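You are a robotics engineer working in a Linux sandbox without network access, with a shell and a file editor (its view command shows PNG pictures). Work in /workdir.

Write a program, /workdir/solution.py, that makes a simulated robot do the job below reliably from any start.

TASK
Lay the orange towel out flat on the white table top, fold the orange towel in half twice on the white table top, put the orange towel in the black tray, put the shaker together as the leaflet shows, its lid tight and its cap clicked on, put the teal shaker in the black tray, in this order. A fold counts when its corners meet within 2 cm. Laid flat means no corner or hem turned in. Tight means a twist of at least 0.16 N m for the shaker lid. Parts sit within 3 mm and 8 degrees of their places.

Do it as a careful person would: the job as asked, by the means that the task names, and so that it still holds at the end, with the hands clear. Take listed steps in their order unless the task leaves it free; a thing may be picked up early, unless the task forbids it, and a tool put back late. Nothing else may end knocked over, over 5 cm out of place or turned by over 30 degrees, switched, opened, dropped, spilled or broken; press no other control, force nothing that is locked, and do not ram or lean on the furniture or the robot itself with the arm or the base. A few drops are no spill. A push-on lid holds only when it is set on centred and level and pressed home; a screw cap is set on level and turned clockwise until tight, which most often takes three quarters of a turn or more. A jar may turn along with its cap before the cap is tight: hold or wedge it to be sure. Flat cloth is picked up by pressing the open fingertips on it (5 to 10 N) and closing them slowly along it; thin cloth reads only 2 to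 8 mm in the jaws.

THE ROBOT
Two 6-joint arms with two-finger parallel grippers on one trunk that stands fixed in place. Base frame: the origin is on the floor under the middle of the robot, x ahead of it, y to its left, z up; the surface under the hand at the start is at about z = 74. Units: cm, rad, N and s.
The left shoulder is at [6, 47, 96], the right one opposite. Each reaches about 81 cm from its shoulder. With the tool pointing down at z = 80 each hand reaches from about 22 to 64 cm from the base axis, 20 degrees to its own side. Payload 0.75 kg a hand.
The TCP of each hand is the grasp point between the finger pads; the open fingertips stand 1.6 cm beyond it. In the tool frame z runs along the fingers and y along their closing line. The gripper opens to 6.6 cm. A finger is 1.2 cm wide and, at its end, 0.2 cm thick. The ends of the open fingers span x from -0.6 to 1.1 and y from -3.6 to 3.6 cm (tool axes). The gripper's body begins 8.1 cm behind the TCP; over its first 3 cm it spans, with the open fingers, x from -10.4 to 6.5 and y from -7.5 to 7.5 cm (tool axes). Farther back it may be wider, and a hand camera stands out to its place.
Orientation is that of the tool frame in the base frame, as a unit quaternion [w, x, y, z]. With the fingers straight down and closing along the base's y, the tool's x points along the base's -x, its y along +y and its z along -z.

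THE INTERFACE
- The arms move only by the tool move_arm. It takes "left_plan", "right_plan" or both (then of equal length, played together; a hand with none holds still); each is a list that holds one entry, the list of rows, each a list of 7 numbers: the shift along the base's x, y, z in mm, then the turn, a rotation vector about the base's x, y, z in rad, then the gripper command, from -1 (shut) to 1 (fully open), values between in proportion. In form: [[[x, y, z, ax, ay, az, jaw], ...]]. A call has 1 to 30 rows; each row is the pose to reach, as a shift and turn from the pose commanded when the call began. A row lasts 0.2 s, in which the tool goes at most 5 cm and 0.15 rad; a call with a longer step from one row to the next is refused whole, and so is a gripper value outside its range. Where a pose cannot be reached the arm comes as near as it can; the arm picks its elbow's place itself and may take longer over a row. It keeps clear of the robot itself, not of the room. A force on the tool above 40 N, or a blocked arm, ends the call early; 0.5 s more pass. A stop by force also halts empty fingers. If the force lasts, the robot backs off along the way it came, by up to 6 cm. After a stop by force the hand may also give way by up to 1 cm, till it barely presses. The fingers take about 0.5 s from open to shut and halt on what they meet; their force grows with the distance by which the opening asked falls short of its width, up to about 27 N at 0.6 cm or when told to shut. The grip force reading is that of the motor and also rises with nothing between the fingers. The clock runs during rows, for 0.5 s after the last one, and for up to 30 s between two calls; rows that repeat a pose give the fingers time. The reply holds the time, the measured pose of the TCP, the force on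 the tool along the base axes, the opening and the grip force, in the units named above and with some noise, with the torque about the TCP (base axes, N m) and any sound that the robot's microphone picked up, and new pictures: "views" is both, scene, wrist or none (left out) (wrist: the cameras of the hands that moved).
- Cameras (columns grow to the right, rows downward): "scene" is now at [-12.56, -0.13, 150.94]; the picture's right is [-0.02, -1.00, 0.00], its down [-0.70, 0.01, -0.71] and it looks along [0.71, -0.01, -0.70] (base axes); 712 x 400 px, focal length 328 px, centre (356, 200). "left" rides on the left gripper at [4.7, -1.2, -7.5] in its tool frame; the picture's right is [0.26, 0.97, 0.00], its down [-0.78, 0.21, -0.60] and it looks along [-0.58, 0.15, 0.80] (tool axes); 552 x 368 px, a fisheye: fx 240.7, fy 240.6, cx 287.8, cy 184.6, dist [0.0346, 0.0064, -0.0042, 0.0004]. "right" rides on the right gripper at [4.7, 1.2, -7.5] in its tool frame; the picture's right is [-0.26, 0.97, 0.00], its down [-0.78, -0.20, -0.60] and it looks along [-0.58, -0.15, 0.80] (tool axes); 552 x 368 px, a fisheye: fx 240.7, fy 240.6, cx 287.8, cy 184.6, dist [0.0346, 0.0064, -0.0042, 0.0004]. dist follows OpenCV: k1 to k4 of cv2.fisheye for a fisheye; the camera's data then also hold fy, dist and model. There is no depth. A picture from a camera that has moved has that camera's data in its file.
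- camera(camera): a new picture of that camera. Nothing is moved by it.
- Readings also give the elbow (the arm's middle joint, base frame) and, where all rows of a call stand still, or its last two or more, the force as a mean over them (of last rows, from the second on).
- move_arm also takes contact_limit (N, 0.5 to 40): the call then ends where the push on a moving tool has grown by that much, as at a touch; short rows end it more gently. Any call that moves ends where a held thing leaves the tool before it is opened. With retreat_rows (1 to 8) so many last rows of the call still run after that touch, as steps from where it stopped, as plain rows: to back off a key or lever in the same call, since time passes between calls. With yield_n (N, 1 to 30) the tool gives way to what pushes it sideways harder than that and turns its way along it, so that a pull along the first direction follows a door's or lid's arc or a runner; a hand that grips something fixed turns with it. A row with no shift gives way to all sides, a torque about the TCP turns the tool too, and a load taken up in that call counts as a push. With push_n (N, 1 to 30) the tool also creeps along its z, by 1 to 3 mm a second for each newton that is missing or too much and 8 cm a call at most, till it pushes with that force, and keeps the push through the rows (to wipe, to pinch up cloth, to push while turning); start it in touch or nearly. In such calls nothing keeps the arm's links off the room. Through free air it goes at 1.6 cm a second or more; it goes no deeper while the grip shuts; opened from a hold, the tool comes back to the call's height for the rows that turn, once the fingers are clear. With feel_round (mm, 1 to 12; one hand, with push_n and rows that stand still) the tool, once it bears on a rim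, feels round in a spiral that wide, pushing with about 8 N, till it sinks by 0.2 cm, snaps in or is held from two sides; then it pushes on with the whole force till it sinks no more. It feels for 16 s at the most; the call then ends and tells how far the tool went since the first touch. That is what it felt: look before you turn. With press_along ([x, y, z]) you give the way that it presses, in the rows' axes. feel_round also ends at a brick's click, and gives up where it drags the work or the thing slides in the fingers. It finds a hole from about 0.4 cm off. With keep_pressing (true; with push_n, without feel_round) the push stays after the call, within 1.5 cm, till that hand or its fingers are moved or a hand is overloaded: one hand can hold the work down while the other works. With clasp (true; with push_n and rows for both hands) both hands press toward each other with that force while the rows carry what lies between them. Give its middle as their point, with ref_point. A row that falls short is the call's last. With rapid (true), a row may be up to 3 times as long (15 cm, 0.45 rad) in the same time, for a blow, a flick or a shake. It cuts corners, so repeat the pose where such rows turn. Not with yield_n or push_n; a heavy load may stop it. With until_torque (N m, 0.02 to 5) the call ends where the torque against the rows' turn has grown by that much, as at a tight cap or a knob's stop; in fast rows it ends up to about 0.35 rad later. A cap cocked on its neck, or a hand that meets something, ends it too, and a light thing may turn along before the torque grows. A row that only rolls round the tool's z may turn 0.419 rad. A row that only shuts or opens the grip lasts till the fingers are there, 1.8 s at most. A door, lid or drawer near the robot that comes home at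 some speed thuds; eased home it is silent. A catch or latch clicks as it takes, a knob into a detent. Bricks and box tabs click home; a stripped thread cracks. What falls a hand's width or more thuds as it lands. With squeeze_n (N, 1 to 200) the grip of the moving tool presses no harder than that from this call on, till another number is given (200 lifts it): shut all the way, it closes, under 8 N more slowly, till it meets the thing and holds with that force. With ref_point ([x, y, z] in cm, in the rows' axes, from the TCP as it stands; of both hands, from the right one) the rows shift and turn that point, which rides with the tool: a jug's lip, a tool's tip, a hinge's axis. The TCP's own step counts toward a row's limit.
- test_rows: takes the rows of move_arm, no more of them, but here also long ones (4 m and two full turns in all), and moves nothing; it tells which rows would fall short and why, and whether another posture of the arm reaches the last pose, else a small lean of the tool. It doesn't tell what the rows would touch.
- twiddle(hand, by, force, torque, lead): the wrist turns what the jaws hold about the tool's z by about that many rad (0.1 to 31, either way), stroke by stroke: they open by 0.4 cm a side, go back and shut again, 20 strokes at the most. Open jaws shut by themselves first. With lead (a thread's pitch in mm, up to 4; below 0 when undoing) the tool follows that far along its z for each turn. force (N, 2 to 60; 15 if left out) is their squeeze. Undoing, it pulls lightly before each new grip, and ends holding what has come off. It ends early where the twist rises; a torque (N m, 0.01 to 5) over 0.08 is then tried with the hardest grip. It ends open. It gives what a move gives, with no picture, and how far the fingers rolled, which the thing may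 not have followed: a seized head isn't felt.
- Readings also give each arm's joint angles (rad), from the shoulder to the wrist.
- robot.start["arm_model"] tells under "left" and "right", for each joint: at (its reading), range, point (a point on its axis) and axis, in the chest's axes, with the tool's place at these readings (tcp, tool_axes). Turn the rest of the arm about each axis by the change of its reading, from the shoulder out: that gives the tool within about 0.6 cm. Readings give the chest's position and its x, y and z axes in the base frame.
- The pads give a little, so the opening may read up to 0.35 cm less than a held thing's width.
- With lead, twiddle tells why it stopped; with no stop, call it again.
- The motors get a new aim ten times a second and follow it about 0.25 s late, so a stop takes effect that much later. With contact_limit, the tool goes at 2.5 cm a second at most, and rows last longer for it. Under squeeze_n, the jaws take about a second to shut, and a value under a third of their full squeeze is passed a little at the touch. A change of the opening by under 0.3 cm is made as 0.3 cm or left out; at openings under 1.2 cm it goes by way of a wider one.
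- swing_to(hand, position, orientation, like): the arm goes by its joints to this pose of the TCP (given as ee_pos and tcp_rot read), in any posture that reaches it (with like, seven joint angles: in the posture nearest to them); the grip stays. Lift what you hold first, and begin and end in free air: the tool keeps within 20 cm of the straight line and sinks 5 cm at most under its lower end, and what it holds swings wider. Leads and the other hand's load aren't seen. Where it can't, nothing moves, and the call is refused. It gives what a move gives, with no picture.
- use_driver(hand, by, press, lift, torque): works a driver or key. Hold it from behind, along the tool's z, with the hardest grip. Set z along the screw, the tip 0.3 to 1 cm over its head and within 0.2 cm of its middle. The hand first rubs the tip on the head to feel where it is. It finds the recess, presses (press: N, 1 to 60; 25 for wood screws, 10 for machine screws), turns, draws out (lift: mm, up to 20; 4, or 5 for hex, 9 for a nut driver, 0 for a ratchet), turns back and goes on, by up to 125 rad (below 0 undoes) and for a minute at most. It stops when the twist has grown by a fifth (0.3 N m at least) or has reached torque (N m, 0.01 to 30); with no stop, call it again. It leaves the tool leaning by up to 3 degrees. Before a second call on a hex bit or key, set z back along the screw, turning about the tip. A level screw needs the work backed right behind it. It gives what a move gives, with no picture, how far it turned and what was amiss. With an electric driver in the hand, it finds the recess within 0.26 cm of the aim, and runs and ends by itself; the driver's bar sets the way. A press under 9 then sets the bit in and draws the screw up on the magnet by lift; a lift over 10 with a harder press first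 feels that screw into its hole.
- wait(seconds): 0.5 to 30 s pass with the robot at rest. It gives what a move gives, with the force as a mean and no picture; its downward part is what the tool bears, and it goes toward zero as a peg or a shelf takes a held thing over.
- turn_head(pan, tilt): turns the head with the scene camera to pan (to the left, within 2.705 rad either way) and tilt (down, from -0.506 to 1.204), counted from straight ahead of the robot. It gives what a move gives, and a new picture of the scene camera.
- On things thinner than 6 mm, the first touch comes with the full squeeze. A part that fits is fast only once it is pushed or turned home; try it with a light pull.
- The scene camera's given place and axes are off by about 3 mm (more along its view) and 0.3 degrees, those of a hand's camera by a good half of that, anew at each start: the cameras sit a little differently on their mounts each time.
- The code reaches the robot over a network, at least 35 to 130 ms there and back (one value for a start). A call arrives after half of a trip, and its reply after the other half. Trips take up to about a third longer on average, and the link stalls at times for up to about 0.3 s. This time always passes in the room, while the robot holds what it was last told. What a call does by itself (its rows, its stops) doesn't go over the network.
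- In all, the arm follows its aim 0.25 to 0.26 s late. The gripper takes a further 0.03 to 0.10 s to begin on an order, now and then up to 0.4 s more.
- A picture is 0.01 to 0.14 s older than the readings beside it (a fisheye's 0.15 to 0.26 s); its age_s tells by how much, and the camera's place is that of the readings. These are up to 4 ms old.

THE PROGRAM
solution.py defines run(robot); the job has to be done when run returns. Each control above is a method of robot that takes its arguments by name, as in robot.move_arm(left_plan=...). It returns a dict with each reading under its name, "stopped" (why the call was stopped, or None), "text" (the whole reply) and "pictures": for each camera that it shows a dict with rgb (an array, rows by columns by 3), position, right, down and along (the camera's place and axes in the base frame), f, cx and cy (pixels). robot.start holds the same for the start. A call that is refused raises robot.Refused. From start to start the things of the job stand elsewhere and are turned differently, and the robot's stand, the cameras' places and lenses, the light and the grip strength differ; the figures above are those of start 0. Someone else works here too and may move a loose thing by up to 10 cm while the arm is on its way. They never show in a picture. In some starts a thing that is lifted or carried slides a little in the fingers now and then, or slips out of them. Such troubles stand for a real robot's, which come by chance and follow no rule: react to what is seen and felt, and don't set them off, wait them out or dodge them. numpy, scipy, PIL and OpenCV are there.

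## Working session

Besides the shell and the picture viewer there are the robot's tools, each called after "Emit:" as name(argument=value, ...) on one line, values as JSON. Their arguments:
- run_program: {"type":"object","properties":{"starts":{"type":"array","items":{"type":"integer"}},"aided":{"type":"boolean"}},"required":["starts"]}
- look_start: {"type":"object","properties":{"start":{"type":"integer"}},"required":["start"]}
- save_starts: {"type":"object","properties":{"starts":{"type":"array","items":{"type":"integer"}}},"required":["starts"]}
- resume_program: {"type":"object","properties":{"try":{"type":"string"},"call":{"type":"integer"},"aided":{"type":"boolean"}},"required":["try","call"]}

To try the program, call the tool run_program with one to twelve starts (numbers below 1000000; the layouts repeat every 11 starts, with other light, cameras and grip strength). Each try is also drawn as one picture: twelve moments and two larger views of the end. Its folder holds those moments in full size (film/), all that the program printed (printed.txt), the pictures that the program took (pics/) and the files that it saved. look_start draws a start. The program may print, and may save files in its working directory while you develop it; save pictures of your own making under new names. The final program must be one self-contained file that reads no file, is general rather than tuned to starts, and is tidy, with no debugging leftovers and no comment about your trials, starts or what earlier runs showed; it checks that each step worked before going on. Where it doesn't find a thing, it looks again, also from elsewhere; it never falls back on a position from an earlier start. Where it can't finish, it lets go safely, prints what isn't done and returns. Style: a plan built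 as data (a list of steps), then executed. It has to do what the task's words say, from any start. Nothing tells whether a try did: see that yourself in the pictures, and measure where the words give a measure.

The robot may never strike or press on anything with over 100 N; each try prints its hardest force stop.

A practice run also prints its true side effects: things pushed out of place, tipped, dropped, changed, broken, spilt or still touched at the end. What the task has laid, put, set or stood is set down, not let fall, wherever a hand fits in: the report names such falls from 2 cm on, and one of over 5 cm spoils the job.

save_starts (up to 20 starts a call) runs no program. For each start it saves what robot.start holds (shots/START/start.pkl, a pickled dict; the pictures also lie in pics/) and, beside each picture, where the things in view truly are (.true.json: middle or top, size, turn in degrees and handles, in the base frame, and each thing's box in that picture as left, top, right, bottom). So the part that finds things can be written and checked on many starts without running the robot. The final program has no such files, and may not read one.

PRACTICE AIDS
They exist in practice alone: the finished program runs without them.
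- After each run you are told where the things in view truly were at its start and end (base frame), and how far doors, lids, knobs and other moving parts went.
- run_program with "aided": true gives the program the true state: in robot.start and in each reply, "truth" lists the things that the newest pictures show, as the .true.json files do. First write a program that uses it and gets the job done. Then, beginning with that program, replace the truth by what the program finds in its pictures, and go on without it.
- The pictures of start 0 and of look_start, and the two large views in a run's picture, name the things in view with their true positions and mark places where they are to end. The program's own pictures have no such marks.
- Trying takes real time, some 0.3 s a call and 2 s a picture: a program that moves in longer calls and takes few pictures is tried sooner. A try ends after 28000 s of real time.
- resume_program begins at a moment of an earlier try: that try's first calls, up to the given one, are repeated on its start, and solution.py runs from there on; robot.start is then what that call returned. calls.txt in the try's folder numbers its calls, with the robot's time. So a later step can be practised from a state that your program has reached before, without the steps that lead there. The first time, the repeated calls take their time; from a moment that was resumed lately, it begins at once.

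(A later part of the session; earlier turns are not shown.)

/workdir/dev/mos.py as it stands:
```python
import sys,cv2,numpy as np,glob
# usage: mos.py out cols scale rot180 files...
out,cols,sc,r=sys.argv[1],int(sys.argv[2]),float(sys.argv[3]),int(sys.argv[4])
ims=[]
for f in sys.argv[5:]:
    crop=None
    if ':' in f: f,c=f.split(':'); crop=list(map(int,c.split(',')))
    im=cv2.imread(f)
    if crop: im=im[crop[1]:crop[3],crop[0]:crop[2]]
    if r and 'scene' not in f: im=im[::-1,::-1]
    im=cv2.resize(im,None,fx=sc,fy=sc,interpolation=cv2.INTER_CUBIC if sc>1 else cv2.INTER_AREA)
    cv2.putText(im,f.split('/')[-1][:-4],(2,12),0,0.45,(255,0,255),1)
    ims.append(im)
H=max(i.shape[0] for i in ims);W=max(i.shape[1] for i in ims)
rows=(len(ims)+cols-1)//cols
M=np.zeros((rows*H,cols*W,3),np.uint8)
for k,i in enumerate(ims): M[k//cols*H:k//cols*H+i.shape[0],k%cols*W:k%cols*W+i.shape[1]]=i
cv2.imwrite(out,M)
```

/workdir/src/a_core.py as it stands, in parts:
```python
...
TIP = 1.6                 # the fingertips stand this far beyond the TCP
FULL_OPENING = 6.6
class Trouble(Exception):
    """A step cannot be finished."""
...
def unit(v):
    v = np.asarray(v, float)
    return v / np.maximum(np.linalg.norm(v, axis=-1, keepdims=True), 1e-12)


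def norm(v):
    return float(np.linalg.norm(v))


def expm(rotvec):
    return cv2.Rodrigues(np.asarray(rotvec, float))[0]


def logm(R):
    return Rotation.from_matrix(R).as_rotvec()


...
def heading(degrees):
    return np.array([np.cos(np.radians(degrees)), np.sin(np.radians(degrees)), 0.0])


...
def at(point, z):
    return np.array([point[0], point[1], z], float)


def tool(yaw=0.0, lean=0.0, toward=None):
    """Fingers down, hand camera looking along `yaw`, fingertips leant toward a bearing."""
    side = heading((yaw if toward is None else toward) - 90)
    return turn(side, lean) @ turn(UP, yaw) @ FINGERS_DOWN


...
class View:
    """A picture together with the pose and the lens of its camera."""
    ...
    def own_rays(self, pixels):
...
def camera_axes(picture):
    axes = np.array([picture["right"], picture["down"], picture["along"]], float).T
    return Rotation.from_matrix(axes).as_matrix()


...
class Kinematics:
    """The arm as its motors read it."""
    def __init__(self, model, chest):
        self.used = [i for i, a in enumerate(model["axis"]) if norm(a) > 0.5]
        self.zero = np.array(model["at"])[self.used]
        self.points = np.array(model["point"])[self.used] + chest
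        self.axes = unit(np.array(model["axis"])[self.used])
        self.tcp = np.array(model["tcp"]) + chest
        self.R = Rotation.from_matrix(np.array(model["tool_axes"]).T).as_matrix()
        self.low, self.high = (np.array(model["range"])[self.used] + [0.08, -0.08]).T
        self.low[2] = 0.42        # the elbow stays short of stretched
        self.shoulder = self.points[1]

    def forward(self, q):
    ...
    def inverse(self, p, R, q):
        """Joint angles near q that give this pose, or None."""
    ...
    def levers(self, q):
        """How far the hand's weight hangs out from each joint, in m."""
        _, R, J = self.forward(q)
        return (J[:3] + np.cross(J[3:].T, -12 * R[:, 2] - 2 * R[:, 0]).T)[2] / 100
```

```bash
cd /workdir
sed -i 's/self.low\[2\] = 0.42 /self.low[2] = 0.48 /' src/a_core.py
cat > src/b_rig.py <<'E'


class Arm:
    """One arm: its readings, its calibration and the friction in its joints."""

    BAND = np.array([4.0, 12.0, 8.5, 2.0, 2.4, 4.5]) * 1e-3    # dead band of each joint
    SAG = np.array([0.0, 42.0, 35.0, 0.0, 0.0, 0.0]) * 1e-3    # droop per metre of lever

    def __init__(self, side, start):
        self.side = side
        self.sign = 1.0 if side == "left" else -1.0
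        self.kin = Kinematics(start["arm_model"][side], np.array(start["chest position"]))
        self.offsets, self.shift = np.zeros(6), np.zeros(3)
        self.read(start)
        self.aim = self.q + self.sag(self.q)
        self.jaw = 1.0
        picture = start["pictures"][side]
        p, R = self.pose()
        self.camera_p, self.camera_R = R.T @ (picture["position"] - p), R.T @ camera_axes(picture)

    def read(self, reply):
        self.q = np.array(reply[self.side + "_joint angles"])[self.kin.used]
        self.opening = reply[self.side + "_opening"]

    def sag(self, q):
        return self.SAG * self.kin.levers(q)

    def pose(self, q=None):
        p, R, _ = self.kin.forward((self.q if q is None else q) + self.offsets)
        return p + self.shift, R

    @property
    def p(self):
        return self.pose()[0]

    @property
    def R(self):
        return self.pose()[1]

    def solve(self, p, R, q=None):
        if q is None:
            away = p - self.kin.shoulder
            q = np.array([-self.sign * np.arctan2(away[1], away[0]), 0.3, 1.3, 0.0, 1.3, 0.0])
            R0 = self.kin.forward(q)[1]
            q[5] = self.kin.forward(q)[2][3:, 5] @ logm(R @ R0.T)
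        q = self.kin.inverse(p - self.shift, R, q + self.offsets)
        return None if q is None else q - self.offsets

    def view(self, picture, q=None):
        p, R = self.pose(q)
        return View(picture, p + R @ self.camera_p, R @ self.camera_R)

    def aims(self, path):
        """Joint commands that make the tool follow the path in spite of droop and friction."""
        q, rest = self.q, self.q
        slack = np.clip((self.aim - q - self.sag(q)) / self.BAND, -1, 1)
        aims = []
        for p, R, _ in path:
            q = self.solve(p, R, q)
            if q is None:
                raise Trouble(f"the {self.side} hand cannot reach {np.round(p)}")
            moves = abs(q - rest) > 0.0008
            slack, rest = np.where(moves, np.sign(q - rest), slack), np.where(moves, q, rest)
            aims.append(rest + self.sag(rest) + self.BAND * slack)
        return aims

    def rows(self, aims, jaws):
        p0, R0, _ = self.kin.forward(self.aim)
        poses = [self.kin.forward(aim) for aim in aims]
        return [[float(v) for v in np.r_[10 * (p - p0), logm(R @ R0.T), jaw]]
                for (p, R, _), jaw in zip(poses, jaws)]

    def loosen(self):
        """In free air the command lies within the dead band of the reading."""
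        rest = self.q + self.sag(self.q)
        self.aim = rest + np.clip(self.aim - rest, -self.BAND, self.BAND)


def jaw_for(opening):
    return float(np.clip(2 * opening / FULL_OPENING - 1, -1, 1))


def rows_needed(poses, speed):
    length = sum(norm(b[0] - a[0]) for a, b in zip(poses, poses[1:]))
    angle = sum(norm(logm(b[1] @ a[1].T)) for a, b in zip(poses, poses[1:]))
    return int(np.ceil(1.25 * max(length / (0.2 * speed), angle / 0.1, 0.7)))


def glide(poses, count):
    """`count` poses along the polyline through these, easing in and out."""
    spans = [max(norm(b[0] - a[0]), 25 * norm(logm(b[1] @ a[1].T)), 1e-6)
             for a, b in zip(poses, poses[1:])]
    marks = np.r_[0, np.cumsum(spans)] / sum(spans)
    t = (np.arange(count) + 0.5) / count
    pace = np.minimum(1, np.minimum(t, 1 - t) / 0.18 + 0.05)
    out = []
    for s in np.cumsum(pace) / pace.sum():
        k = min(np.searchsorted(marks, s) - 1, len(spans) - 1)
        u = (s - marks[k]) / (marks[k + 1] - marks[k])
        (p0, R0), (p1, R1) = poses[k], poses[k + 1]
        out.append((p0 + u * (p1 - p0), expm(u * logm(R1 @ R0.T)) @ R0))
    return out


class Rig:
    """The robot, moved in calibrated coordinates."""

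    def __init__(self, robot):
        self.robot = robot
        self.left, self.right = Arm("left", robot.start), Arm("right", robot.start)
        self.arms = (self.left, self.right)
        self.scene_shift, self.scene_turn = np.zeros(3), np.eye(3)
        self.reply = robot.start

    def other(self, arm):
        return self.right if arm is self.left else self.left

    def call(self, name, **arguments):
        try:
            self.reply = getattr(self.robot, name)(**arguments)
        except self.robot.Refused as refusal:
            raise Trouble(f"{name} was refused: {refusal}")
        for arm in self.arms:
            arm.read(self.reply)
        return self.reply

    def send(self, commands, free=True, **options):
        """Play joint commands, {arm: (aims, jaws)}; tell whether all rows ran."""
        count = max(len(aims) for aims, _ in commands.values())
        for first in range(0, count, 30):
            steps = range(first, min(first + 30, count))
            parts = {arm: ([aims[min(k, len(aims) - 1)] for k in steps],
                           [jaws[min(k, len(jaws) - 1)] for k in steps])
                     for arm, (aims, jaws) in commands.items()}
            plans = {arm.side + "_plan": [arm.rows(*part)] for arm, part in parts.items()}
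            stopped = self.call("move_arm", **plans, **options)["stopped"]
            for arm, (aims, jaws) in parts.items():
                arm.aim = arm.q + arm.sag(arm.q) if stopped else aims[-1]
                arm.jaw = jaws[-1]
            if stopped:
                return False
        for arm in commands:
            if free:
                arm.loosen()
        return True

    def follow(self, routes, speed=12.0, opening=None, hold=1, free=True, **options):
        """Move the hands together, each through its list of (position, axes)."""
        routes = {arm: [arm.pose()] + [(np.asarray(p, float), R) for p, R in poses]
                  for arm, poses in routes.items()}
        count = max(rows_needed(poses, speed) for poses in routes.values())
        for _ in range(4):
            commands = {}
            for arm, poses in routes.items():
                jaw = arm.jaw if opening is None else jaw_for(opening)
                path = [(p, R, jaw) for p, R in glide(poses, count)]
                path += path[-1:] * hold
                commands[arm] = (arm.aims(path), [jaw] * len(path))
            if all(self.steps_fit(arm, aims) for arm, (aims, _) in commands.items()):
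                break
            count = int(count * 1.4) + 1
        return self.send(commands, free, **options)

    @staticmethod
    def steps_fit(arm, aims):
        poses = [arm.kin.forward(aim) for aim in [arm.aim] + aims]
        return all(norm(b[0] - a[0]) < 4.8 and norm(logm(b[1] @ a[1].T)) < 0.145
                   for a, b in zip(poses, poses[1:]))

    def move(self, arm, p=None, R=None, **options):
        pose = (arm.p if p is None else p, arm.R if R is None else R)
        return self.follow({arm: [pose]}, **options)

    def settle(self, arm, p, R, within=0.08, **options):
        """Move there and correct until the readings agree."""
        for _ in range(4):
            if not self.move(arm, p, R, **options):
                return False
            if norm(arm.p - p) < within and norm(logm(arm.R @ R.T)) < 0.012:
                break
        return True

    def grip(self, arms, opening, rows=1, **options):
        """Change only the opening, over so many rows."""
        commands = {}
        for arm in arms:
            jaws = np.linspace(arm.jaw, jaw_for(opening), rows + 1)[1:]
            commands[arm] = ([arm.aim] * (rows + 2), list(jaws))
        return self.send(commands, free=False, **options)

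    def picture(self, camera):
        return self.robot.camera(camera=camera)["pictures"][camera]

    def look(self, arm):
        return arm.view(self.picture(arm.side))

    def scene(self, picture=None):
        picture = picture or self.picture("scene")
        return View(picture, picture["position"] + self.scene_shift,
                    self.scene_turn @ camera_axes(picture))


# ---------------------------------------------------------------- calibration

TABLE = 74.0              # the calibrated frame is tied to the table top by touch


def features(view):
    grey = cv2.cvtColor(view.rgb, cv2.COLOR_RGB2GRAY)
    dark = (grey < 0.3 * np.percentile(grey, 90)).astype(np.uint8)
    robot_body = cv2.morphologyEx(dark, cv2.MORPH_OPEN, np.ones((21 if view.fisheye else 13,) * 2))
    sift = cv2.SIFT_create(contrastThreshold=0.015)
    points, codes = sift.detectAndCompute(grey, 1 - cv2.dilate(robot_body, np.ones((9, 9))))
    if len(points) < 2:
        return np.zeros((0, 3)), np.zeros((0, 128))
    pixels = np.array([point.pt for point in points]) - 0.25
    return view.own_rays(pixels), np.sqrt(codes / codes.sum(1, keepdims=True))


def match_views(views):
    """Pairs of rays, in camera axes, that two pictures have to the same spot."""
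    found = [features(view) for view in views]
    pairs = []
    for i, j in itertools.combinations(range(len(views)), 2):
        (rays_i, codes_i), (rays_j, codes_j) = found[i], found[j]
        if min(len(rays_i), len(rays_j)) < 2:
            continue
        a, b = rays_i @ views[i].R.T, rays_j @ views[j].R.T
        spots = views[i].p + a * (TABLE + 3 - views[i].p[2]) / np.minimum(a[:, 2:], -0.05)
        near = unit(spots - views[j].p) @ b.T > np.cos(np.radians(22))
        likeness = np.where(near, codes_i @ codes_j.T, 0)
        best = likeness.argmax(1)
        second, first = np.sqrt(np.maximum(2 - 2 * np.sort(likeness, 1)[:, -2:], 0)).T
        mutual = likeness.argmax(0)[best] == np.arange(len(a))
        for k in np.nonzero(mutual & (first < 0.75 * second) & (first < 0.49))[0]:
            pairs.append((i, j, rays_i[k], rays_j[best[k]]))
    return [np.array(column) for column in zip(*pairs)]


class Calibration:
    """Joint offsets and camera mounts, from what the cameras see in common and from touches."""

    HAND = np.r_[np.radians([1.5, 1, 1, 3, 3, 3]), [0.3] * 3, np.radians([0.2] * 3), [0.08] * 3]
    SPREAD = np.r_[HAND, HAND, np.radians([0.3] * 3), [0.3] * 3]

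    def __init__(self, rig, shots, scene_picture):
        self.rig, self.shots, self.scene_picture = rig, shots, scene_picture
        self.mounts = [(arm.camera_p, arm.camera_R) for arm in rig.arms]
        self.touches = []
        self.x = np.zeros(len(self.SPREAD))
        self.pairs = match_views(self.views())
        if not self.pairs:
            raise Trouble("the cameras see nothing in common")

    def views(self):
        return [arm.view(picture, q) for arm, q, picture in self.shots] + [self.rig.scene(self.scene_picture)]

    def adopt(self, x):
        x = x * self.SPREAD
        for arm, (p, R), own in zip(self.rig.arms, self.mounts, x[:30].reshape(2, 15)):
            arm.offsets, arm.shift = own[:6], own[6:9]
            arm.camera_R, arm.camera_p = expm(own[9:12]) @ R, p + own[12:]
        self.rig.scene_turn, self.rig.scene_shift = expm(x[30:33]), x[33:]

    def misses(self, x):
        """By how many pixels each pair of rays fails to meet."""
        self.adopt(x)
        views = self.views()
        places, axes = np.array([v.p for v in views]), np.array([v.R for v in views])
        i, j, a, b = self.pairs
        a, b = np.einsum("nij,nj->ni", axes[i], a), np.einsum("nij,nj->ni", axes[j], b)
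        base = unit(places[j] - places[i])
        na, nb = np.cross(base, a), np.cross(base, b)
        return 240 * (na * b).sum(1) / np.sqrt((na ** 2).sum(1) + (nb ** 2).sum(1) + 1e-9)

    def fit(self, scales):
        def residuals(x):
            seen = self.misses(x) * weights
            felt = [(lowest_tip(*arm.pose(q), 0.0) - TABLE) / 0.03 for arm, q in self.touches]
            return np.r_[seen, felt, x]

        for scale in scales:
            weights = 1 / (1 + (self.misses(self.x) / scale) ** 2) / max(scale, 1.5)
            self.x = least_squares(residuals, self.x, max_nfev=3).x
        good = abs(self.misses(self.x)) < 1.2
        owners = np.array([arm.side for arm, _, _ in self.shots] + ["scene"])
        return {side: int((good & ((owners[self.pairs[0]] == side) | (owners[self.pairs[1]] == side))).sum())
                for side in ("left", "right", "scene")}


def lowest_tip(p, R, opening):
    """The height of the lowest corner of the fingertips."""
    return p[2] + TIP * R[2, 2] - 0.3 * abs(R[2, 0]) - (opening / 2 + 0.2) * abs(R[2, 1])
E
cat > dev/harness.py <<'E'


# ================= development harness =================
import pickle, os, time, traceback
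np.set_printoptions(precision=2, suppress=True, linewidth=170)
class Spy:
    def __init__(s, robot, n=0): s.robot = robot; s.Refused = robot.Refused; s.start = robot.start; s.n = n; s.truth = {}; s.note(robot.start)
    def note(s, r):
        for t in r.get('truth', []): s.truth[t['name']] = t
    def __getattr__(s, name):
        if name.startswith('__'): raise AttributeError(name)
        def f(**k):
            s.n += 1
            r = getattr(s.robot, name)(**k); s.note(r)
            if r.get('stopped'): print('   [%d] %s STOPPED: %s' % (s.n, name, r['stopped']))
            known = ('time', 'left_', 'right_', 'chest', 'head', 'left joints', 'right joints', 'taken', 'stopped')
            extra = [l for l in r['text'].split('\n') if not l.startswith(known)]
            if extra: print('   [%d] %s: %s' % (s.n, name, ' | '.join(extra)[:500]))
            return r
        return f
def checkpoint(obj, rig, name):
    spy = rig.robot; rig.robot = None; reply = rig.reply; rig.reply = None
    pickle.dump((obj, spy.n), open('ck_%s.pkl' % name, 'wb')); rig.robot = spy; rig.reply = reply
    print('== checkpoint', name, 'call', spy.n, 't', reply.get('time'), 'real %.0f' % (time.time() - T0))
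class Unp(pickle.Unpickler):
    def find_class(s, m, n): return globals()[n] if n in globals() and not m.startswith('numpy') else super().find_class(m, n)
def restore(path): return Unp(open('/workdir/runs/' + path, 'rb')).load()
SHOT = [0]
def keep(view, name, **extra):
    SHOT[0] += 1; os.makedirs('v', exist_ok=True); base = 'v/%03d_%s' % (SHOT[0], name)
    cv2.imwrite(base + '.png', view.rgb[:, :, ::-1])
    pickle.dump(dict(picture={k: v for k, v in view.picture.items()}, p=view.p, R=view.R, **extra), open(base + '.pkl', 'wb'))
    return view
T0 = time.time()
import sys, types
if __name__ not in sys.modules or getattr(sys.modules[__name__], 'Rig', None) is not Rig:
    _m = sys.modules.get(__name__) or types.ModuleType(__name__); _m.__dict__.update({k: v for k, v in globals().items() if isinstance(v, type)}); sys.modules[__name__] = _m
E
cat > dev/build.py <<'E'
import sys,glob
parts=[open(f).read() for f in sorted(glob.glob('/workdir/src/*.py'))]
if len(sys.argv)>1: parts+=[open('/workdir/dev/harness.py').read(),open(sys.argv[1]).read()]
s=''.join(parts); compile(s,'solution.py','exec'); open('/workdir/solution.py','w').write(s); print(s.count('\n'),'lines')
E
cat > dev/x1.py <<'E'
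LEFT_VIEWS = [((33,30,102),0,0,0),((42,45,98),-60,10,-60),((30,38,104),-20,22,0),((50,45,100),-85,12,-130),((48,24,99),20,18,-40),((30,20,98),15,15,100),((38,14,99),55,12,-45),((42,12,100),-20,30,-45)]
RIGHT_VIEWS = [((33,-28,102),20,8,20),((45,-35,98),60,20,80),((30,-35,100),-40,10,-10),((48,-22,97),30,20,30),((52,-15,98),85,20,40),((40,-5,98),45,30,55),((30,-8,96),20,15,100),((38,-10,92),70,10,20)]
def run(robot):
    rig = Rig(Spy(robot)); L, R = rig.arms
    rig.follow({L: [((25,55,104), tool(0))], R: [((25,-55,104), tool(0))]})
    scene = rig.call('turn_head', pan=0.0, tilt=0.8)['pictures']['scene']
    shots = []
    for arm, poses in ((L, LEFT_VIEWS), (R, RIGHT_VIEWS)):
        for p, *o in poses:
            rig.move(arm, p, tool(*o), hold=2)
            print(arm.side, 'err', arm.p - p, np.degrees(logm(arm.R @ tool(*o).T)))
            shots.append((arm, arm.q, rig.picture(arm.side)))
        rig.move(arm, (25, 55*arm.sign, 104), tool(0))
    t = time.process_time()
    cal = Calibration(rig, shots, scene); print(cal.fit((12, 6, 3, 1.5, .8, .8)), time.process_time() - t)
    def show():
        for a in rig.arms: print(a.side, np.degrees(a.offsets), a.shift, a.camera_p)
        print(np.degrees(logm(rig.scene_turn)), rig.scene_shift)
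    show()
    for arm, spot, yaw in ((L, (33, 2), -45), (R, (45, -18), 30), (R, (32,-8), 45)):
        O = tool(yaw)
        rig.follow({arm: [(at(spot, 98), O), (at(spot, 79), O)]}, opening=0)
        keep(rig.look(arm), 'shut')
        rig.settle(arm, at(spot, 77.5), O); print('settled', arm.p - at(spot, 77.5))
        rig.move(arm, at(spot, 74.8), O, speed=2, free=False); print('touch', arm.p, lowest_tip(*arm.pose(), 0))
        cal.touches.append((arm, arm.q))
        rig.move(arm, at(spot, 80), O, opening=6.6); print('up', arm.p); keep(rig.look(arm), 'open', q=arm.q)
        rig.move(arm, at(spot, 98), O); rig.move(arm, (25, 55*arm.sign, 104), tool(0))
    print(cal.fit((.8, .8))); show()
    keep(rig.scene(), 'scene')
    checkpoint(rig, rig, 'cal')
    T = rig.robot.truth
    for name, z in (('yellow strainer', 80), ('carry ring', 79), ('shaker lid', 83), ('spout cap', 79.5), ('whisk ball', 81), ('teal shaker', 93)):
        c = T[name]['centre']
        for yaw, lean, dz in ((0, 0, 4), (0, 0, 0), (-50, 20, -1.5)):
            if name in ('whisk ball','spout cap') and lean: continue
            p = at(c, z + dz) - lean/20*2.5*heading(yaw); O = tool(yaw, lean)
            if L.solve(p, O) is None: print('skip', name); continue
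            if dz == 4: rig.move(L, at(L.p, 98)); rig.move(L, at(p, 98), O)
            rig.settle(L, p, O); print(name, L.p - p); keep(rig.look(L), name.split()[-1], tcp=L.pose(), truth=T[name])
    rig.move(L, at(L.p, 98))
E
python3 dev/build.py dev/x1.py
```

```text
535 lines
```

Emit:
run_program(starts=[4], aided=true)

```text
start 4: the program crashed; ended at 156 s after 71 calls; force stops 0; side effects: none; picture: runs/006_start4/film.png
truly, at the start (base frame, cm): orange towel middle [62.3, 12.7, 76.5], its own corners [[65.9, 21.6, 74.3], [59.9, 7.1, 74.3], [56.4, -2.1, 74.3], [67.5, 23.1, 74.3]], 23% lying open; white table top top [59.5, -9.0, 74.0], turned -90.0 degrees; black tray top [50.0, -40.0, 74.4], turned -104.0 degrees; teal shaker middle [51.1, 17.7, 81.5], turned -92.0 degrees; whisk ball middle [33.6, 19.8, 75.8], turned -63.0 degrees; yellow strainer middle [31.3, 27.2, 75.1], turned -84.0 degrees; carry ring middle [44.0, 32.9, 74.4], turned 14.0 degrees; shaker lid middle [56.1, 28.0, 76.3], turned 105.0 degrees; spout cap middle [41.4, 14.7, 74.8], turned 89.0 degrees; orange seal cup middle [41.5, 57.3, 74.6], turned -90.0 degrees; coil spring middle [46.5, 57.2, 74.7], turned -90.0 degrees; orange seal cup middle [41.5, 51.8, 74.6], turned -90.0 degrees; screw bonnet middle [52.5, 57.8, 74.8], turned 90.0 degrees; tap body middle [51.8, 90.8, 77.2], turned -90.0 degrees; valve stem middle [43.0, 96.7, 78.1], turned -90.0 degrees; screw bonnet middle [52.5, 50.8, 74.8], turned 90.0 degrees
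truly, at the end (base frame, cm): orange towel middle [62.3, 12.7, 76.5], its own corners [[65.9, 21.6, 74.3], [59.9, 7.1, 74.3], [56.4, -2.1, 74.3], [67.5, 23.1, 74.3]], 23% lying open; white table top top [59.5, -9.0, 74.0], turned -90.0 degrees; black tray top [50.0, -40.0, 74.4], turned -104.0 degrees; teal shaker middle [51.1, 17.7, 81.5], turned -92.0 degrees; whisk ball middle [33.6, 19.8, 75.8], turned -63.0 degrees; yellow strainer middle [31.3, 27.2, 75.1], turned -84.0 degrees; carry ring middle [44.0, 32.9, 74.4], turned 14.0 degrees; shaker lid middle [56.1, 28.0, 76.3], turned 105.0 degrees; spout cap middle [41.4, 14.7, 74.8], turned 89.0 degrees; orange seal cup middle [41.5, 57.3, 74.6], turned -90.0 degrees; orange seal cup middle [41.5, 51.8, 74.6], turned -90.0 degrees; blue tap lever middle [42.7, 44.7, 74.8], turned -90.0 degrees; folded blue t-shirt middle [44.5, -72.7, 79.2], turned -90.0 degrees; folded blue t-shirt middle [44.5, -73.2, 77.1], turned -89.0 degrees; folded blue t-shirt middle [44.5, -72.7, 75.0], turned -91.0 degrees; screw bonnet middle [52.5, 57.8, 74.8], turned 90.0 degrees
left err [-0.06 -0.1  -0.39] [-0.5   0.64  0.06]
left err [ 0.07 -0.18 -0.01] [ 0.03 -0.    0.33]
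left err [-0.05  0.05  0.25] [-0.14 -0.38 -0.29]
left err [ 0.02  0.12 -0.16] [0.24 0.11 0.13]
left err [0.01 0.05 0.02] [ 0.05 -0.1  -0.23]
left err [ 0.03 -0.   -0.02] [-0.01 -0.16  0.08]
left err [-0.04  0.03 -0.05] [0.19 0.47 0.32]
left err [ 0.03 -0.    0.23] [-0.36  0.43 -0.05]
right err [ 0.09 -0.   -0.19] [ 0.16 -0.13 -0.02]
right err [-0.03 -0.02 -0.1 ] [-0.29 -0.1   0.22]
right err [-0.06 -0.01  0.27] [ 0.49 -0.5  -0.12]
right err [-0.05  0.04  0.08] [ 0.36 -0.07 -0.15]
right err [ 0.04 -0.07  0.21] [ 0.17 -0.11  0.21]
right err [ 0.1   0.04 -0.06] [0.11 0.25 0.22]
right err [-0.01 -0.06 -0.09] [ 0.07 -0.43  0.25]
right err [-0.28  0.1   0.  ] [-0.32  0.13 -0.39]
{'left': 1857, 'right': 1574, 'scene': 447} 2.6739061900000003
left [-0.8  -0.32  0.17  1.61  0.72 -1.58] [-0.03  0.    0.09] [ 4.76 -1.2  -7.61]
right [ 0.02 -0.21 -0.32  0.53  0.67 -0.39] [ 0.09  0.01 -0.03] [ 4.57  1.3  -7.49]
[ 0.18  0.09 -0.14] [-0.06 -0.01 -0.06]
settled [-0.09  0.   -0.  ]
touch [32.98  2.09 75.67] 74.06514380451586
up [32.65  1.85 79.86]
settled [-0.01 -0.15 -0.05]
touch [ 45.16 -18.04  75.89] 74.29252660282465
up [ 44.97 -17.86  79.93]
settled [0.04 0.03 0.03]
touch [32.04 -8.01 75.91] 74.30987761197451
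up [31.98 -8.06 80.01]
{'left': 1860, 'right': 1574, 'scene': 449}
left [-0.79 -0.27  0.29  1.61  0.61 -1.58] [-0.04  0.04  0.11] [ 4.76 -1.2  -7.58]
right [ 0.05 -0.21 -0.43  0.53  0.71 -0.41] [ 0.09 -0.04 -0.37] [ 4.57  1.3  -7.53]
[ 0.2   0.15 -0.14] [-0.06 -0.01 -0.08]
Traceback (most recent call last):
  File "solution.py", line 525, in run
    checkpoint(rig, rig, 'cal')
    ~~~~~~~~~~^^^^^^^^^^^^^^^^^
  File "solution.py", line 480, in checkpoint
    pickle.dump((obj, spy.n), open('ck_%s.pkl' % name, 'wb')); rig.robot = spy; rig.reply = reply
    ~~~~~~~~~~~^^^^^^^^^^^^^^^^^^^^^^^^^^^^^^^^^^^^^^^^^^^^^^
_pickle.PicklingError: Can't pickle <class '<run_path>.Rig'>: import of module '<run_path>' failed
```

```bash
cd /workdir; python3 - <<'E'
s=open('dev/harness.py').read()
s=s[:s.index('import sys, types')]
s=s.replace("    pickle.dump((obj, spy.n), open('ck_%s.pkl' % name, 'wb')); rig.robot = spy; rig.reply = reply","    with open('ck_%s.pkl' % name, 'wb') as f: Pk(f).dump((obj, spy.n))\n    rig.robot = spy; rig.reply = reply")
a=s.index('class Unp'); b=s.index('def restore')
s=s[:a]+'''class Pk(pickle.Pickler):
    def persistent_id(s, o): return o.__name__ if (isinstance(o, type) or callable(o)) and globals().get(getattr(o, '__name__', '')) is o and getattr(o, '__module__', '') == __name__ else None
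class Unp(pickle.Unpickler):
    def persistent_load(s, n): return globals()[n]
'''+s[b:]
open('dev/harness.py','w').write(s)
E
python3 dev/build.py dev/x1.py; python3 - <<'E'
import runpy,pickle,os
os.chdir('/workdir/tmp')
g=runpy.run_path('../solution.py')
class R: start=pickle.load(open('../shots/0/start.pkl','rb')); Refused=Exception
rig=g['Rig'](g['Spy'](R())); g['checkpoint'](rig,rig,'t'); print(g['restore']('../tmp/ck_t.pkl'))
E
```

```text
535 lines
== checkpoint t call 0 t 0.0 real 0
(<<run_path>.Rig object at 0x7fe09ee37890>, 0)
```

Emit:
run_program(starts=[4], aided=true)

```text
start 4: the program ran to its end; ended at 260 s after 151 calls; force stops 0; side effects: none; picture: runs/007_start4/film.png
truly, at the start (base frame, cm): orange towel middle [62.3, 12.7, 76.5], its own corners [[65.9, 21.6, 74.3], [59.9, 7.1, 74.3], [56.4, -2.1, 74.3], [67.5, 23.1, 74.3]], 23% lying open; white table top top [59.5, -9.0, 74.0], turned -90.0 degrees; black tray top [50.0, -40.0, 74.4], turned -104.0 degrees; teal shaker middle [51.1, 17.7, 81.5], turned -92.0 degrees; whisk ball middle [33.6, 19.8, 75.8], turned -63.0 degrees; yellow strainer middle [31.3, 27.2, 75.1], turned -84.0 degrees; carry ring middle [44.0, 32.9, 74.4], turned 14.0 degrees; shaker lid middle [56.1, 28.0, 76.3], turned 105.0 degrees; spout cap middle [41.4, 14.7, 74.8], turned 89.0 degrees; orange seal cup middle [41.5, 57.3, 74.6], turned -90.0 degrees; coil spring middle [46.5, 57.2, 74.7], turned -90.0 degrees; orange seal cup middle [41.5, 51.8, 74.6], turned -90.0 degrees; screw bonnet middle [52.5, 57.8, 74.8], turned 90.0 degrees; tap body middle [51.8, 90.8, 77.2], turned -90.0 degrees; valve stem middle [43.0, 96.7, 78.1], turned -90.0 degrees; screw bonnet middle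 [52.5, 50.8, 74.8], turned 90.0 degrees
truly, at the end (base frame, cm): orange towel middle [62.3, 12.7, 76.5], its own corners [[65.9, 21.6, 74.3], [59.9, 7.1, 74.3], [56.4, -2.1, 74.3], [67.5, 23.1, 74.3]], 23% lying open; white table top top [59.5, -9.0, 74.0], turned -90.0 degrees; black tray top [50.0, -40.0, 74.4], turned -104.0 degrees; teal shaker middle [51.1, 17.7, 81.5], turned -93.0 degrees; whisk ball middle [33.6, 19.8, 75.8], turned -63.0 degrees; yellow strainer middle [31.3, 27.2, 75.1], turned -84.0 degrees; carry ring middle [44.0, 32.9, 74.4], turned 14.0 degrees; shaker lid middle [56.1, 28.0, 76.3], turned 105.0 degrees; spout cap middle [32.8, 15.0, 74.8], turned 93.0 degrees; shaker leaflet middle [76.8, 7.2, 87.3], turned -100.0 degrees; white tap lever middle [51.7, 44.7, 74.8], turned -90.0 degrees; blue tap lever middle [42.7, 44.7, 74.8], turned -90.0 degrees; folded blue t-shirt middle [44.5, -72.7, 79.2], turned -90.0 degrees; folded blue t-shirt middle [44.5, -73.2, 77.1], turned -89.0 degrees; screw bonnet middle [52.5, 50.8, 74.8], turned 90.0 degrees; folded blue t-shirt middle [44.5, -72.7, 75.0], turned -91.0 degrees
left err [-0.08 -0.11 -0.33] [-0.28  0.57  0.08]
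left err [ 0.11 -0.18 -0.11] [-0.04  0.09 -0.09]
left err [0.04 0.04 0.21] [-0.36 -0.42  0.  ]
left err [-0.08  0.22 -0.23] [0.55 0.08 0.26]
left err [ 0.06 -0.02  0.13] [-0.13 -0.2  -0.2 ]
left err [ 0.16 -0.05  0.02] [-0.34 -0.34 -0.06]
left err [-0.05 -0.    0.07] [0.23 0.59 0.06]
left err [ 0.13 -0.23  0.38] [-0.69  0.19 -0.21]
right err [ 0.1  -0.07 -0.18] [ 0.33 -0.15 -0.32]
right err [-0.08  0.1  -0.03] [-0.4  -0.31  0.7 ]
right err [ 0.03 -0.08  0.22] [ 0.44 -0.73 -0.16]
right err [-0.1   0.01  0.06] [-0.23 -0.23  0.04]
right err [-0.01 -0.12  0.19] [ 0.21  0.21 -0.11]
right err [-0.02  0.01 -0.12] [0.32 0.06 0.13]
right err [-0.01 -0.08 -0.21] [-0.31  0.15  0.05]
right err [-0.14  0.25  0.15] [ 0.35 -0.02  0.04]
{'left': 1785, 'right': 1521, 'scene': 426} 2.690813589
left [-0.71 -0.03  0.06  1.71  0.74 -1.5 ] [-0.    0.04  0.04] [ 4.73 -1.19 -7.66]
right [-0.15  0.06 -0.19  0.51  0.47 -0.5 ] [0.08 0.01 0.03] [ 4.6   1.33 -7.52]
[ 0.09  0.14 -0.11] [-0.07 -0.05 -0.07]
settled [-0.01  0.08 -0.08]
touch [33.18  1.93 75.4 ] 73.79407848577011
up [32.73  1.9  79.86]
settled [0.03 0.01 0.05]
touch [ 44.99 -18.03  75.7 ] 74.1005898167454
up [ 45.02 -17.8   80.04]
settled [ 0.17 -0.07  0.1 ]
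touch [32.02 -8.38 75.66] 74.0548064725571
up [31.91 -8.04 79.99]
{'left': 1782, 'right': 1522, 'scene': 425}
left [-0.66 -0.06  0.13  1.71  0.74 -1.48] [0.01 0.11 0.23] [ 4.74 -1.19 -7.63]
right [-0.11  0.04 -0.32  0.51  0.54 -0.53] [ 0.09 -0.06 -0.11] [ 4.6   1.32 -7.56]
[ 0.12  0.12 -0.1 ] [-0.1  -0.05 -0.03]
== checkpoint cal call 73 t 157.4 real 105
yellow strainer [-0.04  0.03  0.02]
yellow strainer [ 0.    0.   -0.05]
yellow strainer [ 0.09 -0.08  0.11]
carry ring [-0.05  0.06 -0.05]
carry ring [-0.   -0.02 -0.  ]
carry ring [-0.03  0.   -0.03]
shaker lid [-0.12  0.06  0.16]
shaker lid [-0.03  0.1  -0.16]
shaker lid [ 0.05 -0.02  0.06]
spout cap [ 0.05 -0.08  0.05]
spout cap [ 0.09 -0.02  0.06]
whisk ball [-0.02  0.02 -0.1 ]
whisk ball [ 0.02  0.04 -0.01]
teal shaker [-0.03  0.02 -0.13]
teal shaker [ 0.   -0.03  0.05]
teal shaker [0.03 0.03 0.01]
```

```bash
cd /workdir; P=runs/007_start4/v; ls $P/*.png | xargs -n1 basename | tr '\n' ' '; C=":130,0,430,260"; python3 dev/mos.py tmp/a.png 4 1.4 1 $(for f in $(ls $P/*.png | sed -n '8,19p'); do echo $f$C; done);  python3 dev/mos.py tmp/b.png 3 1.5 1 $(for f in $(ls $P/*.png | sed -n '1,1p;20,24p'); do echo $f:100,0,460,300; done)
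```

```text
001_shut.png 002_open.png 003_shut.png 004_open.png 005_shut.png 006_open.png 007_scene.png 008_strainer.png 009_strainer.png 010_strainer.png 011_ring.png 012_ring.png 013_ring.png 014_lid.png 015_lid.png 016_lid.png 017_cap.png 018_cap.png 019_ball.png 020_ball.png 021_shaker.png 022_shaker.png 023_shaker.png 
```

View /workdir/tmp/a.png

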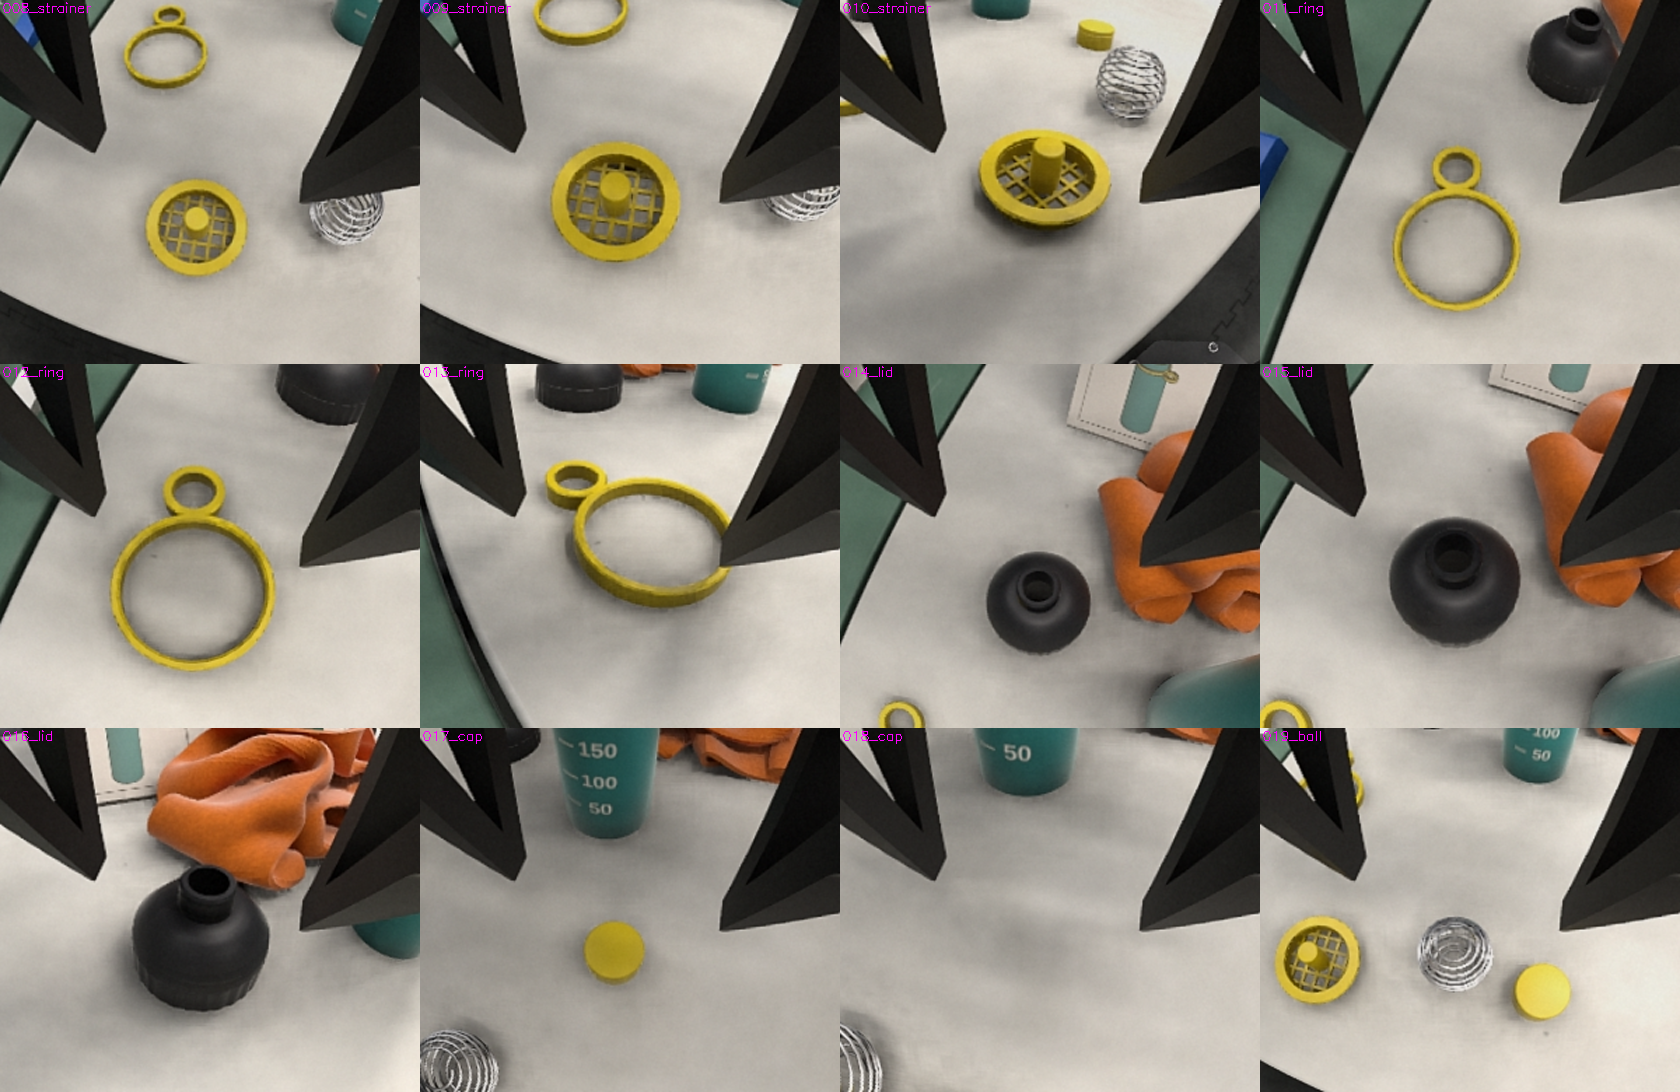

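View /workdir/tmp/b.png

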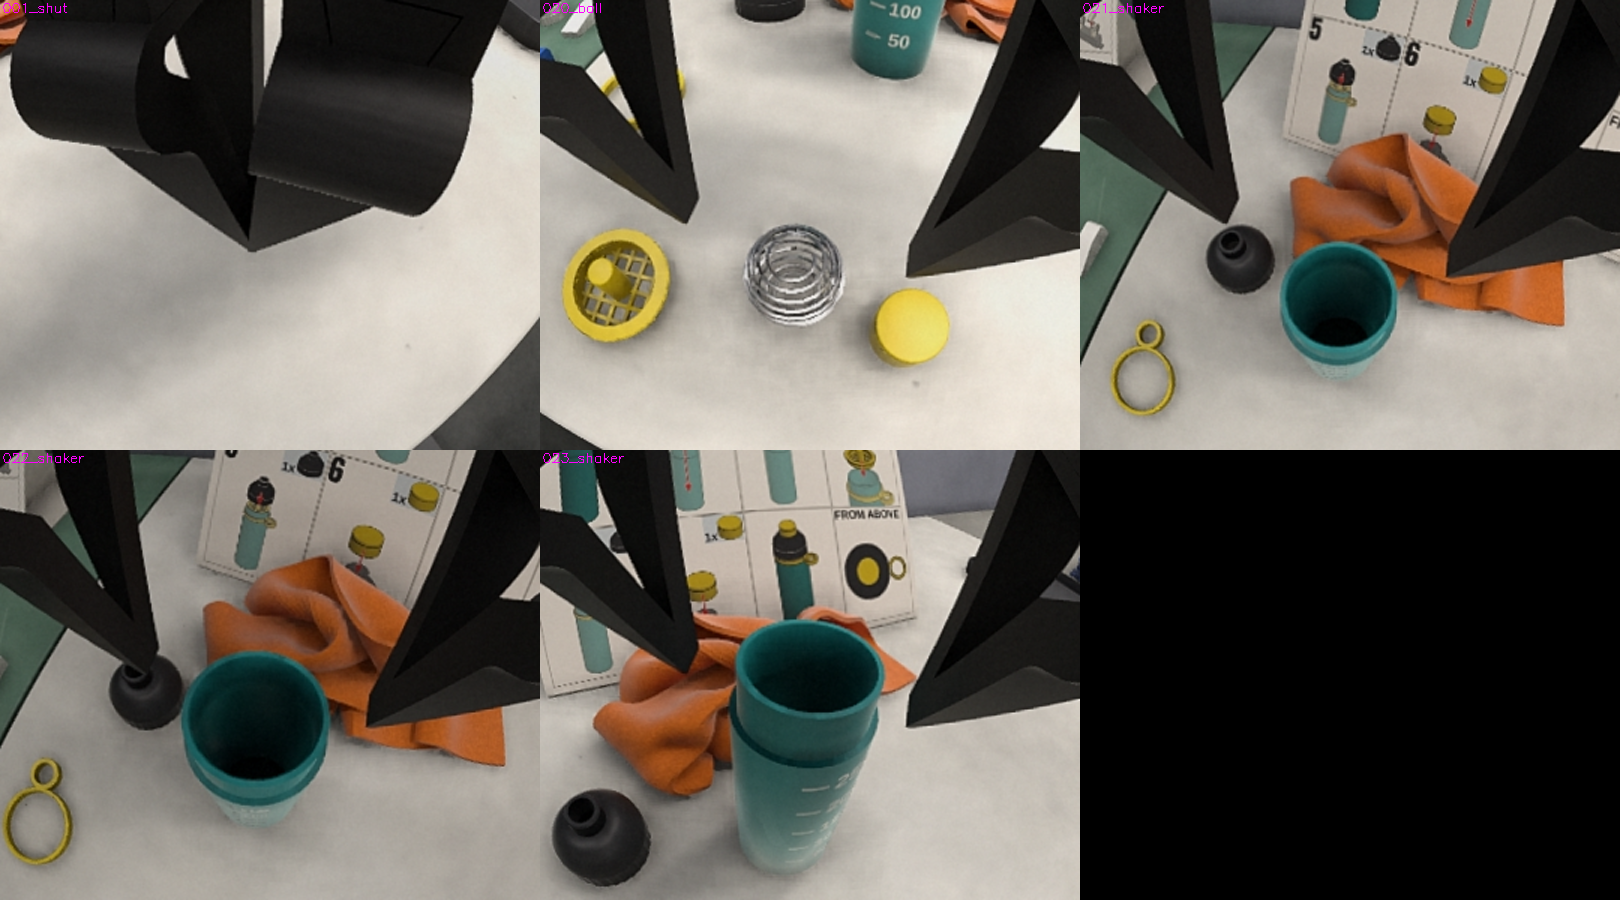

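```bash
cd /workdir
cat > dev/x2.py <<'E'
def tw(rig, tag):
    v = keep(rig.scene(), tag + '_scene'); t = rig.robot.truth['orange towel']; print(tag, t['own_corners'], t['lies_open'], t['top_z'], 'open', rig.left.opening, rig.right.opening)
def run(robot):
    rig, n = restore('007_start4/ck_cal.pkl'); rig.robot = Spy(robot, n); L, R = rig.arms
    rig.move(R, (52,-8,96), tool(40, 30)); keep(rig.look(R), 'r')
    rig.move(R, (52,-6,86), tool(40, 20)); keep(rig.look(R), 'r')
    O = tool(42, 30); g = np.array([58.0, -0.6, 0])
    rig.settle(R, at(g, 78), O, opening=4.0); keep(rig.look(R), 'r')
    rig.move(R, at(g, 75.0), O, speed=2, free=False); print(R.p, lowest_tip(*R.pose(), 4)); keep(rig.look(R), 'r')
    rig.grip([R], 0, rows=10); print(R.p, R.opening); keep(rig.look(R), 'r')
    rig.move(R, at(g, 80), O, speed=5); tw(rig, 'lift'); keep(rig.look(R), 'r')
    rig.move(R, (60,-10,88), O, speed=8); tw(rig, 'lift')
    rig.move(R, (58,-15,104), O, speed=8); tw(rig, 'lift')
    rig.move(R, (48,-14,120), tool(42, 45), speed=8); tw(rig, 'lift'); keep(rig.look(R), 'r')
    checkpoint(rig, rig, 'hang')
    rig.move(L, (32,12,100), tool(-55, 25)); keep(rig.look(L), 'l')
    rig.move(L, (32,8,92), tool(-55, 45)); keep(rig.look(L), 'l')
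    print(time.time() - T0)
E
python3 dev/build.py dev/x2.py
```

```text
512 lines
```

Emit:
resume_program(try="runs/007_start4", call=73, aided=true)

```text
start 4: the program crashed; ended at 167 s after 4 calls; force stops 0; side effects: none; picture: runs/008_start4/film.png
truly, at the start (base frame, cm): orange towel middle [62.3, 12.7, 76.5], its own corners [[65.9, 21.6, 74.3], [59.9, 7.1, 74.3], [56.4, -2.1, 74.3], [67.5, 23.1, 74.3]], 23% lying open; white table top top [59.5, -9.0, 74.0], turned -90.0 degrees; black tray top [50.0, -40.0, 74.4], turned -104.0 degrees; teal shaker middle [51.1, 17.7, 81.5], turned -92.0 degrees; whisk ball middle [33.6, 19.8, 75.8], turned -63.0 degrees; yellow strainer middle [31.3, 27.2, 75.1], turned -84.0 degrees; carry ring middle [44.0, 32.9, 74.4], turned 14.0 degrees; shaker lid middle [56.1, 28.0, 76.3], turned 105.0 degrees; spout cap middle [41.4, 14.7, 74.8], turned 89.0 degrees; orange seal cup middle [41.5, 57.3, 74.6], turned -90.0 degrees; coil spring middle [46.5, 57.2, 74.7], turned -90.0 degrees; orange seal cup middle [41.5, 51.8, 74.6], turned -90.0 degrees; screw bonnet middle [52.5, 57.8, 74.8], turned 90.0 degrees; tap body middle [51.8, 90.8, 77.2], turned -90.0 degrees; valve stem middle [43.0, 96.7, 78.1], turned -90.0 degrees; screw bonnet middle [52.5, 50.8, 74.8], turned 90.0 degrees
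truly, at the end (base frame, cm): orange towel middle [62.3, 12.7, 76.5], its own corners [[65.9, 21.6, 74.3], [59.9, 7.1, 74.3], [56.4, -2.1, 74.3], [67.5, 23.1, 74.3]], 23% lying open; white table top top [59.5, -9.0, 74.0], turned -90.0 degrees; black tray top [50.0, -40.0, 74.4], turned -104.0 degrees; teal shaker middle [51.1, 17.7, 81.5], turned -92.0 degrees; whisk ball middle [33.6, 19.8, 75.8], turned -63.0 degrees; yellow strainer middle [31.3, 27.2, 75.1], turned -84.0 degrees; carry ring middle [44.0, 32.9, 74.4], turned 14.0 degrees; shaker lid middle [56.1, 28.0, 76.3], turned 105.0 degrees; spout cap middle [41.4, 14.7, 74.8], turned 89.0 degrees; shaker leaflet middle [76.8, 7.2, 87.3], turned -100.0 degrees; orange seal cup middle [41.5, 57.3, 74.6], turned -90.0 degrees; orange seal cup middle [41.5, 51.8, 74.6], turned -90.0 degrees; blue tap lever middle [42.7, 44.7, 74.8], turned -90.0 degrees; black tray middle [50.0, -40.0, 75.4], turned -104.0 degrees; screw bonnet middle [52.5, 57.8, 74.8], turned 90.0 degrees; screw bonnet middle [52.5, 50.8, 74.8], turned 90.0 degrees
Traceback (most recent call last):
  File "solution.py", line 502, in run
    rig.settle(R, at(g, 78), O, opening=4.0); keep(rig.look(R), 'r')
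    ~~~~~~~~~~^^^^^^^^^^^^^^^^^^^^^^^^^^^^^^
  File "solution.py", line 341, in settle
    if not self.move(arm, p, R, **options):
           ~~~~~~~~~^^^^^^^^^^^^^^^^^^^^^^
  File "solution.py", line 336, in move
    return self.follow({arm: [pose]}, **options)
           ~~~~~~~~~~~^^^^^^^^^^^^^^^^^^^^^^^^^^
  File "solution.py", line 322, in follow
    commands[arm] = (arm.aims(path), [jaw] * len(path))
                     ~~~~~~~~^^^^^^
  File "solution.py", line 225, in aims
    raise Trouble(f"the {self.side} hand cannot reach {np.round(p)}")
<run_path>.Trouble: the right hand cannot reach [57. -1. 79.]
```

```bash
cd /workdir; sed -i 's/O = tool(42, 30)/O = tool(42, 38)/; s/(60,-10,88)/(60,-8,88)/' dev/x2.py; python3 dev/build.py dev/x2.py
```

```text
512 lines
```

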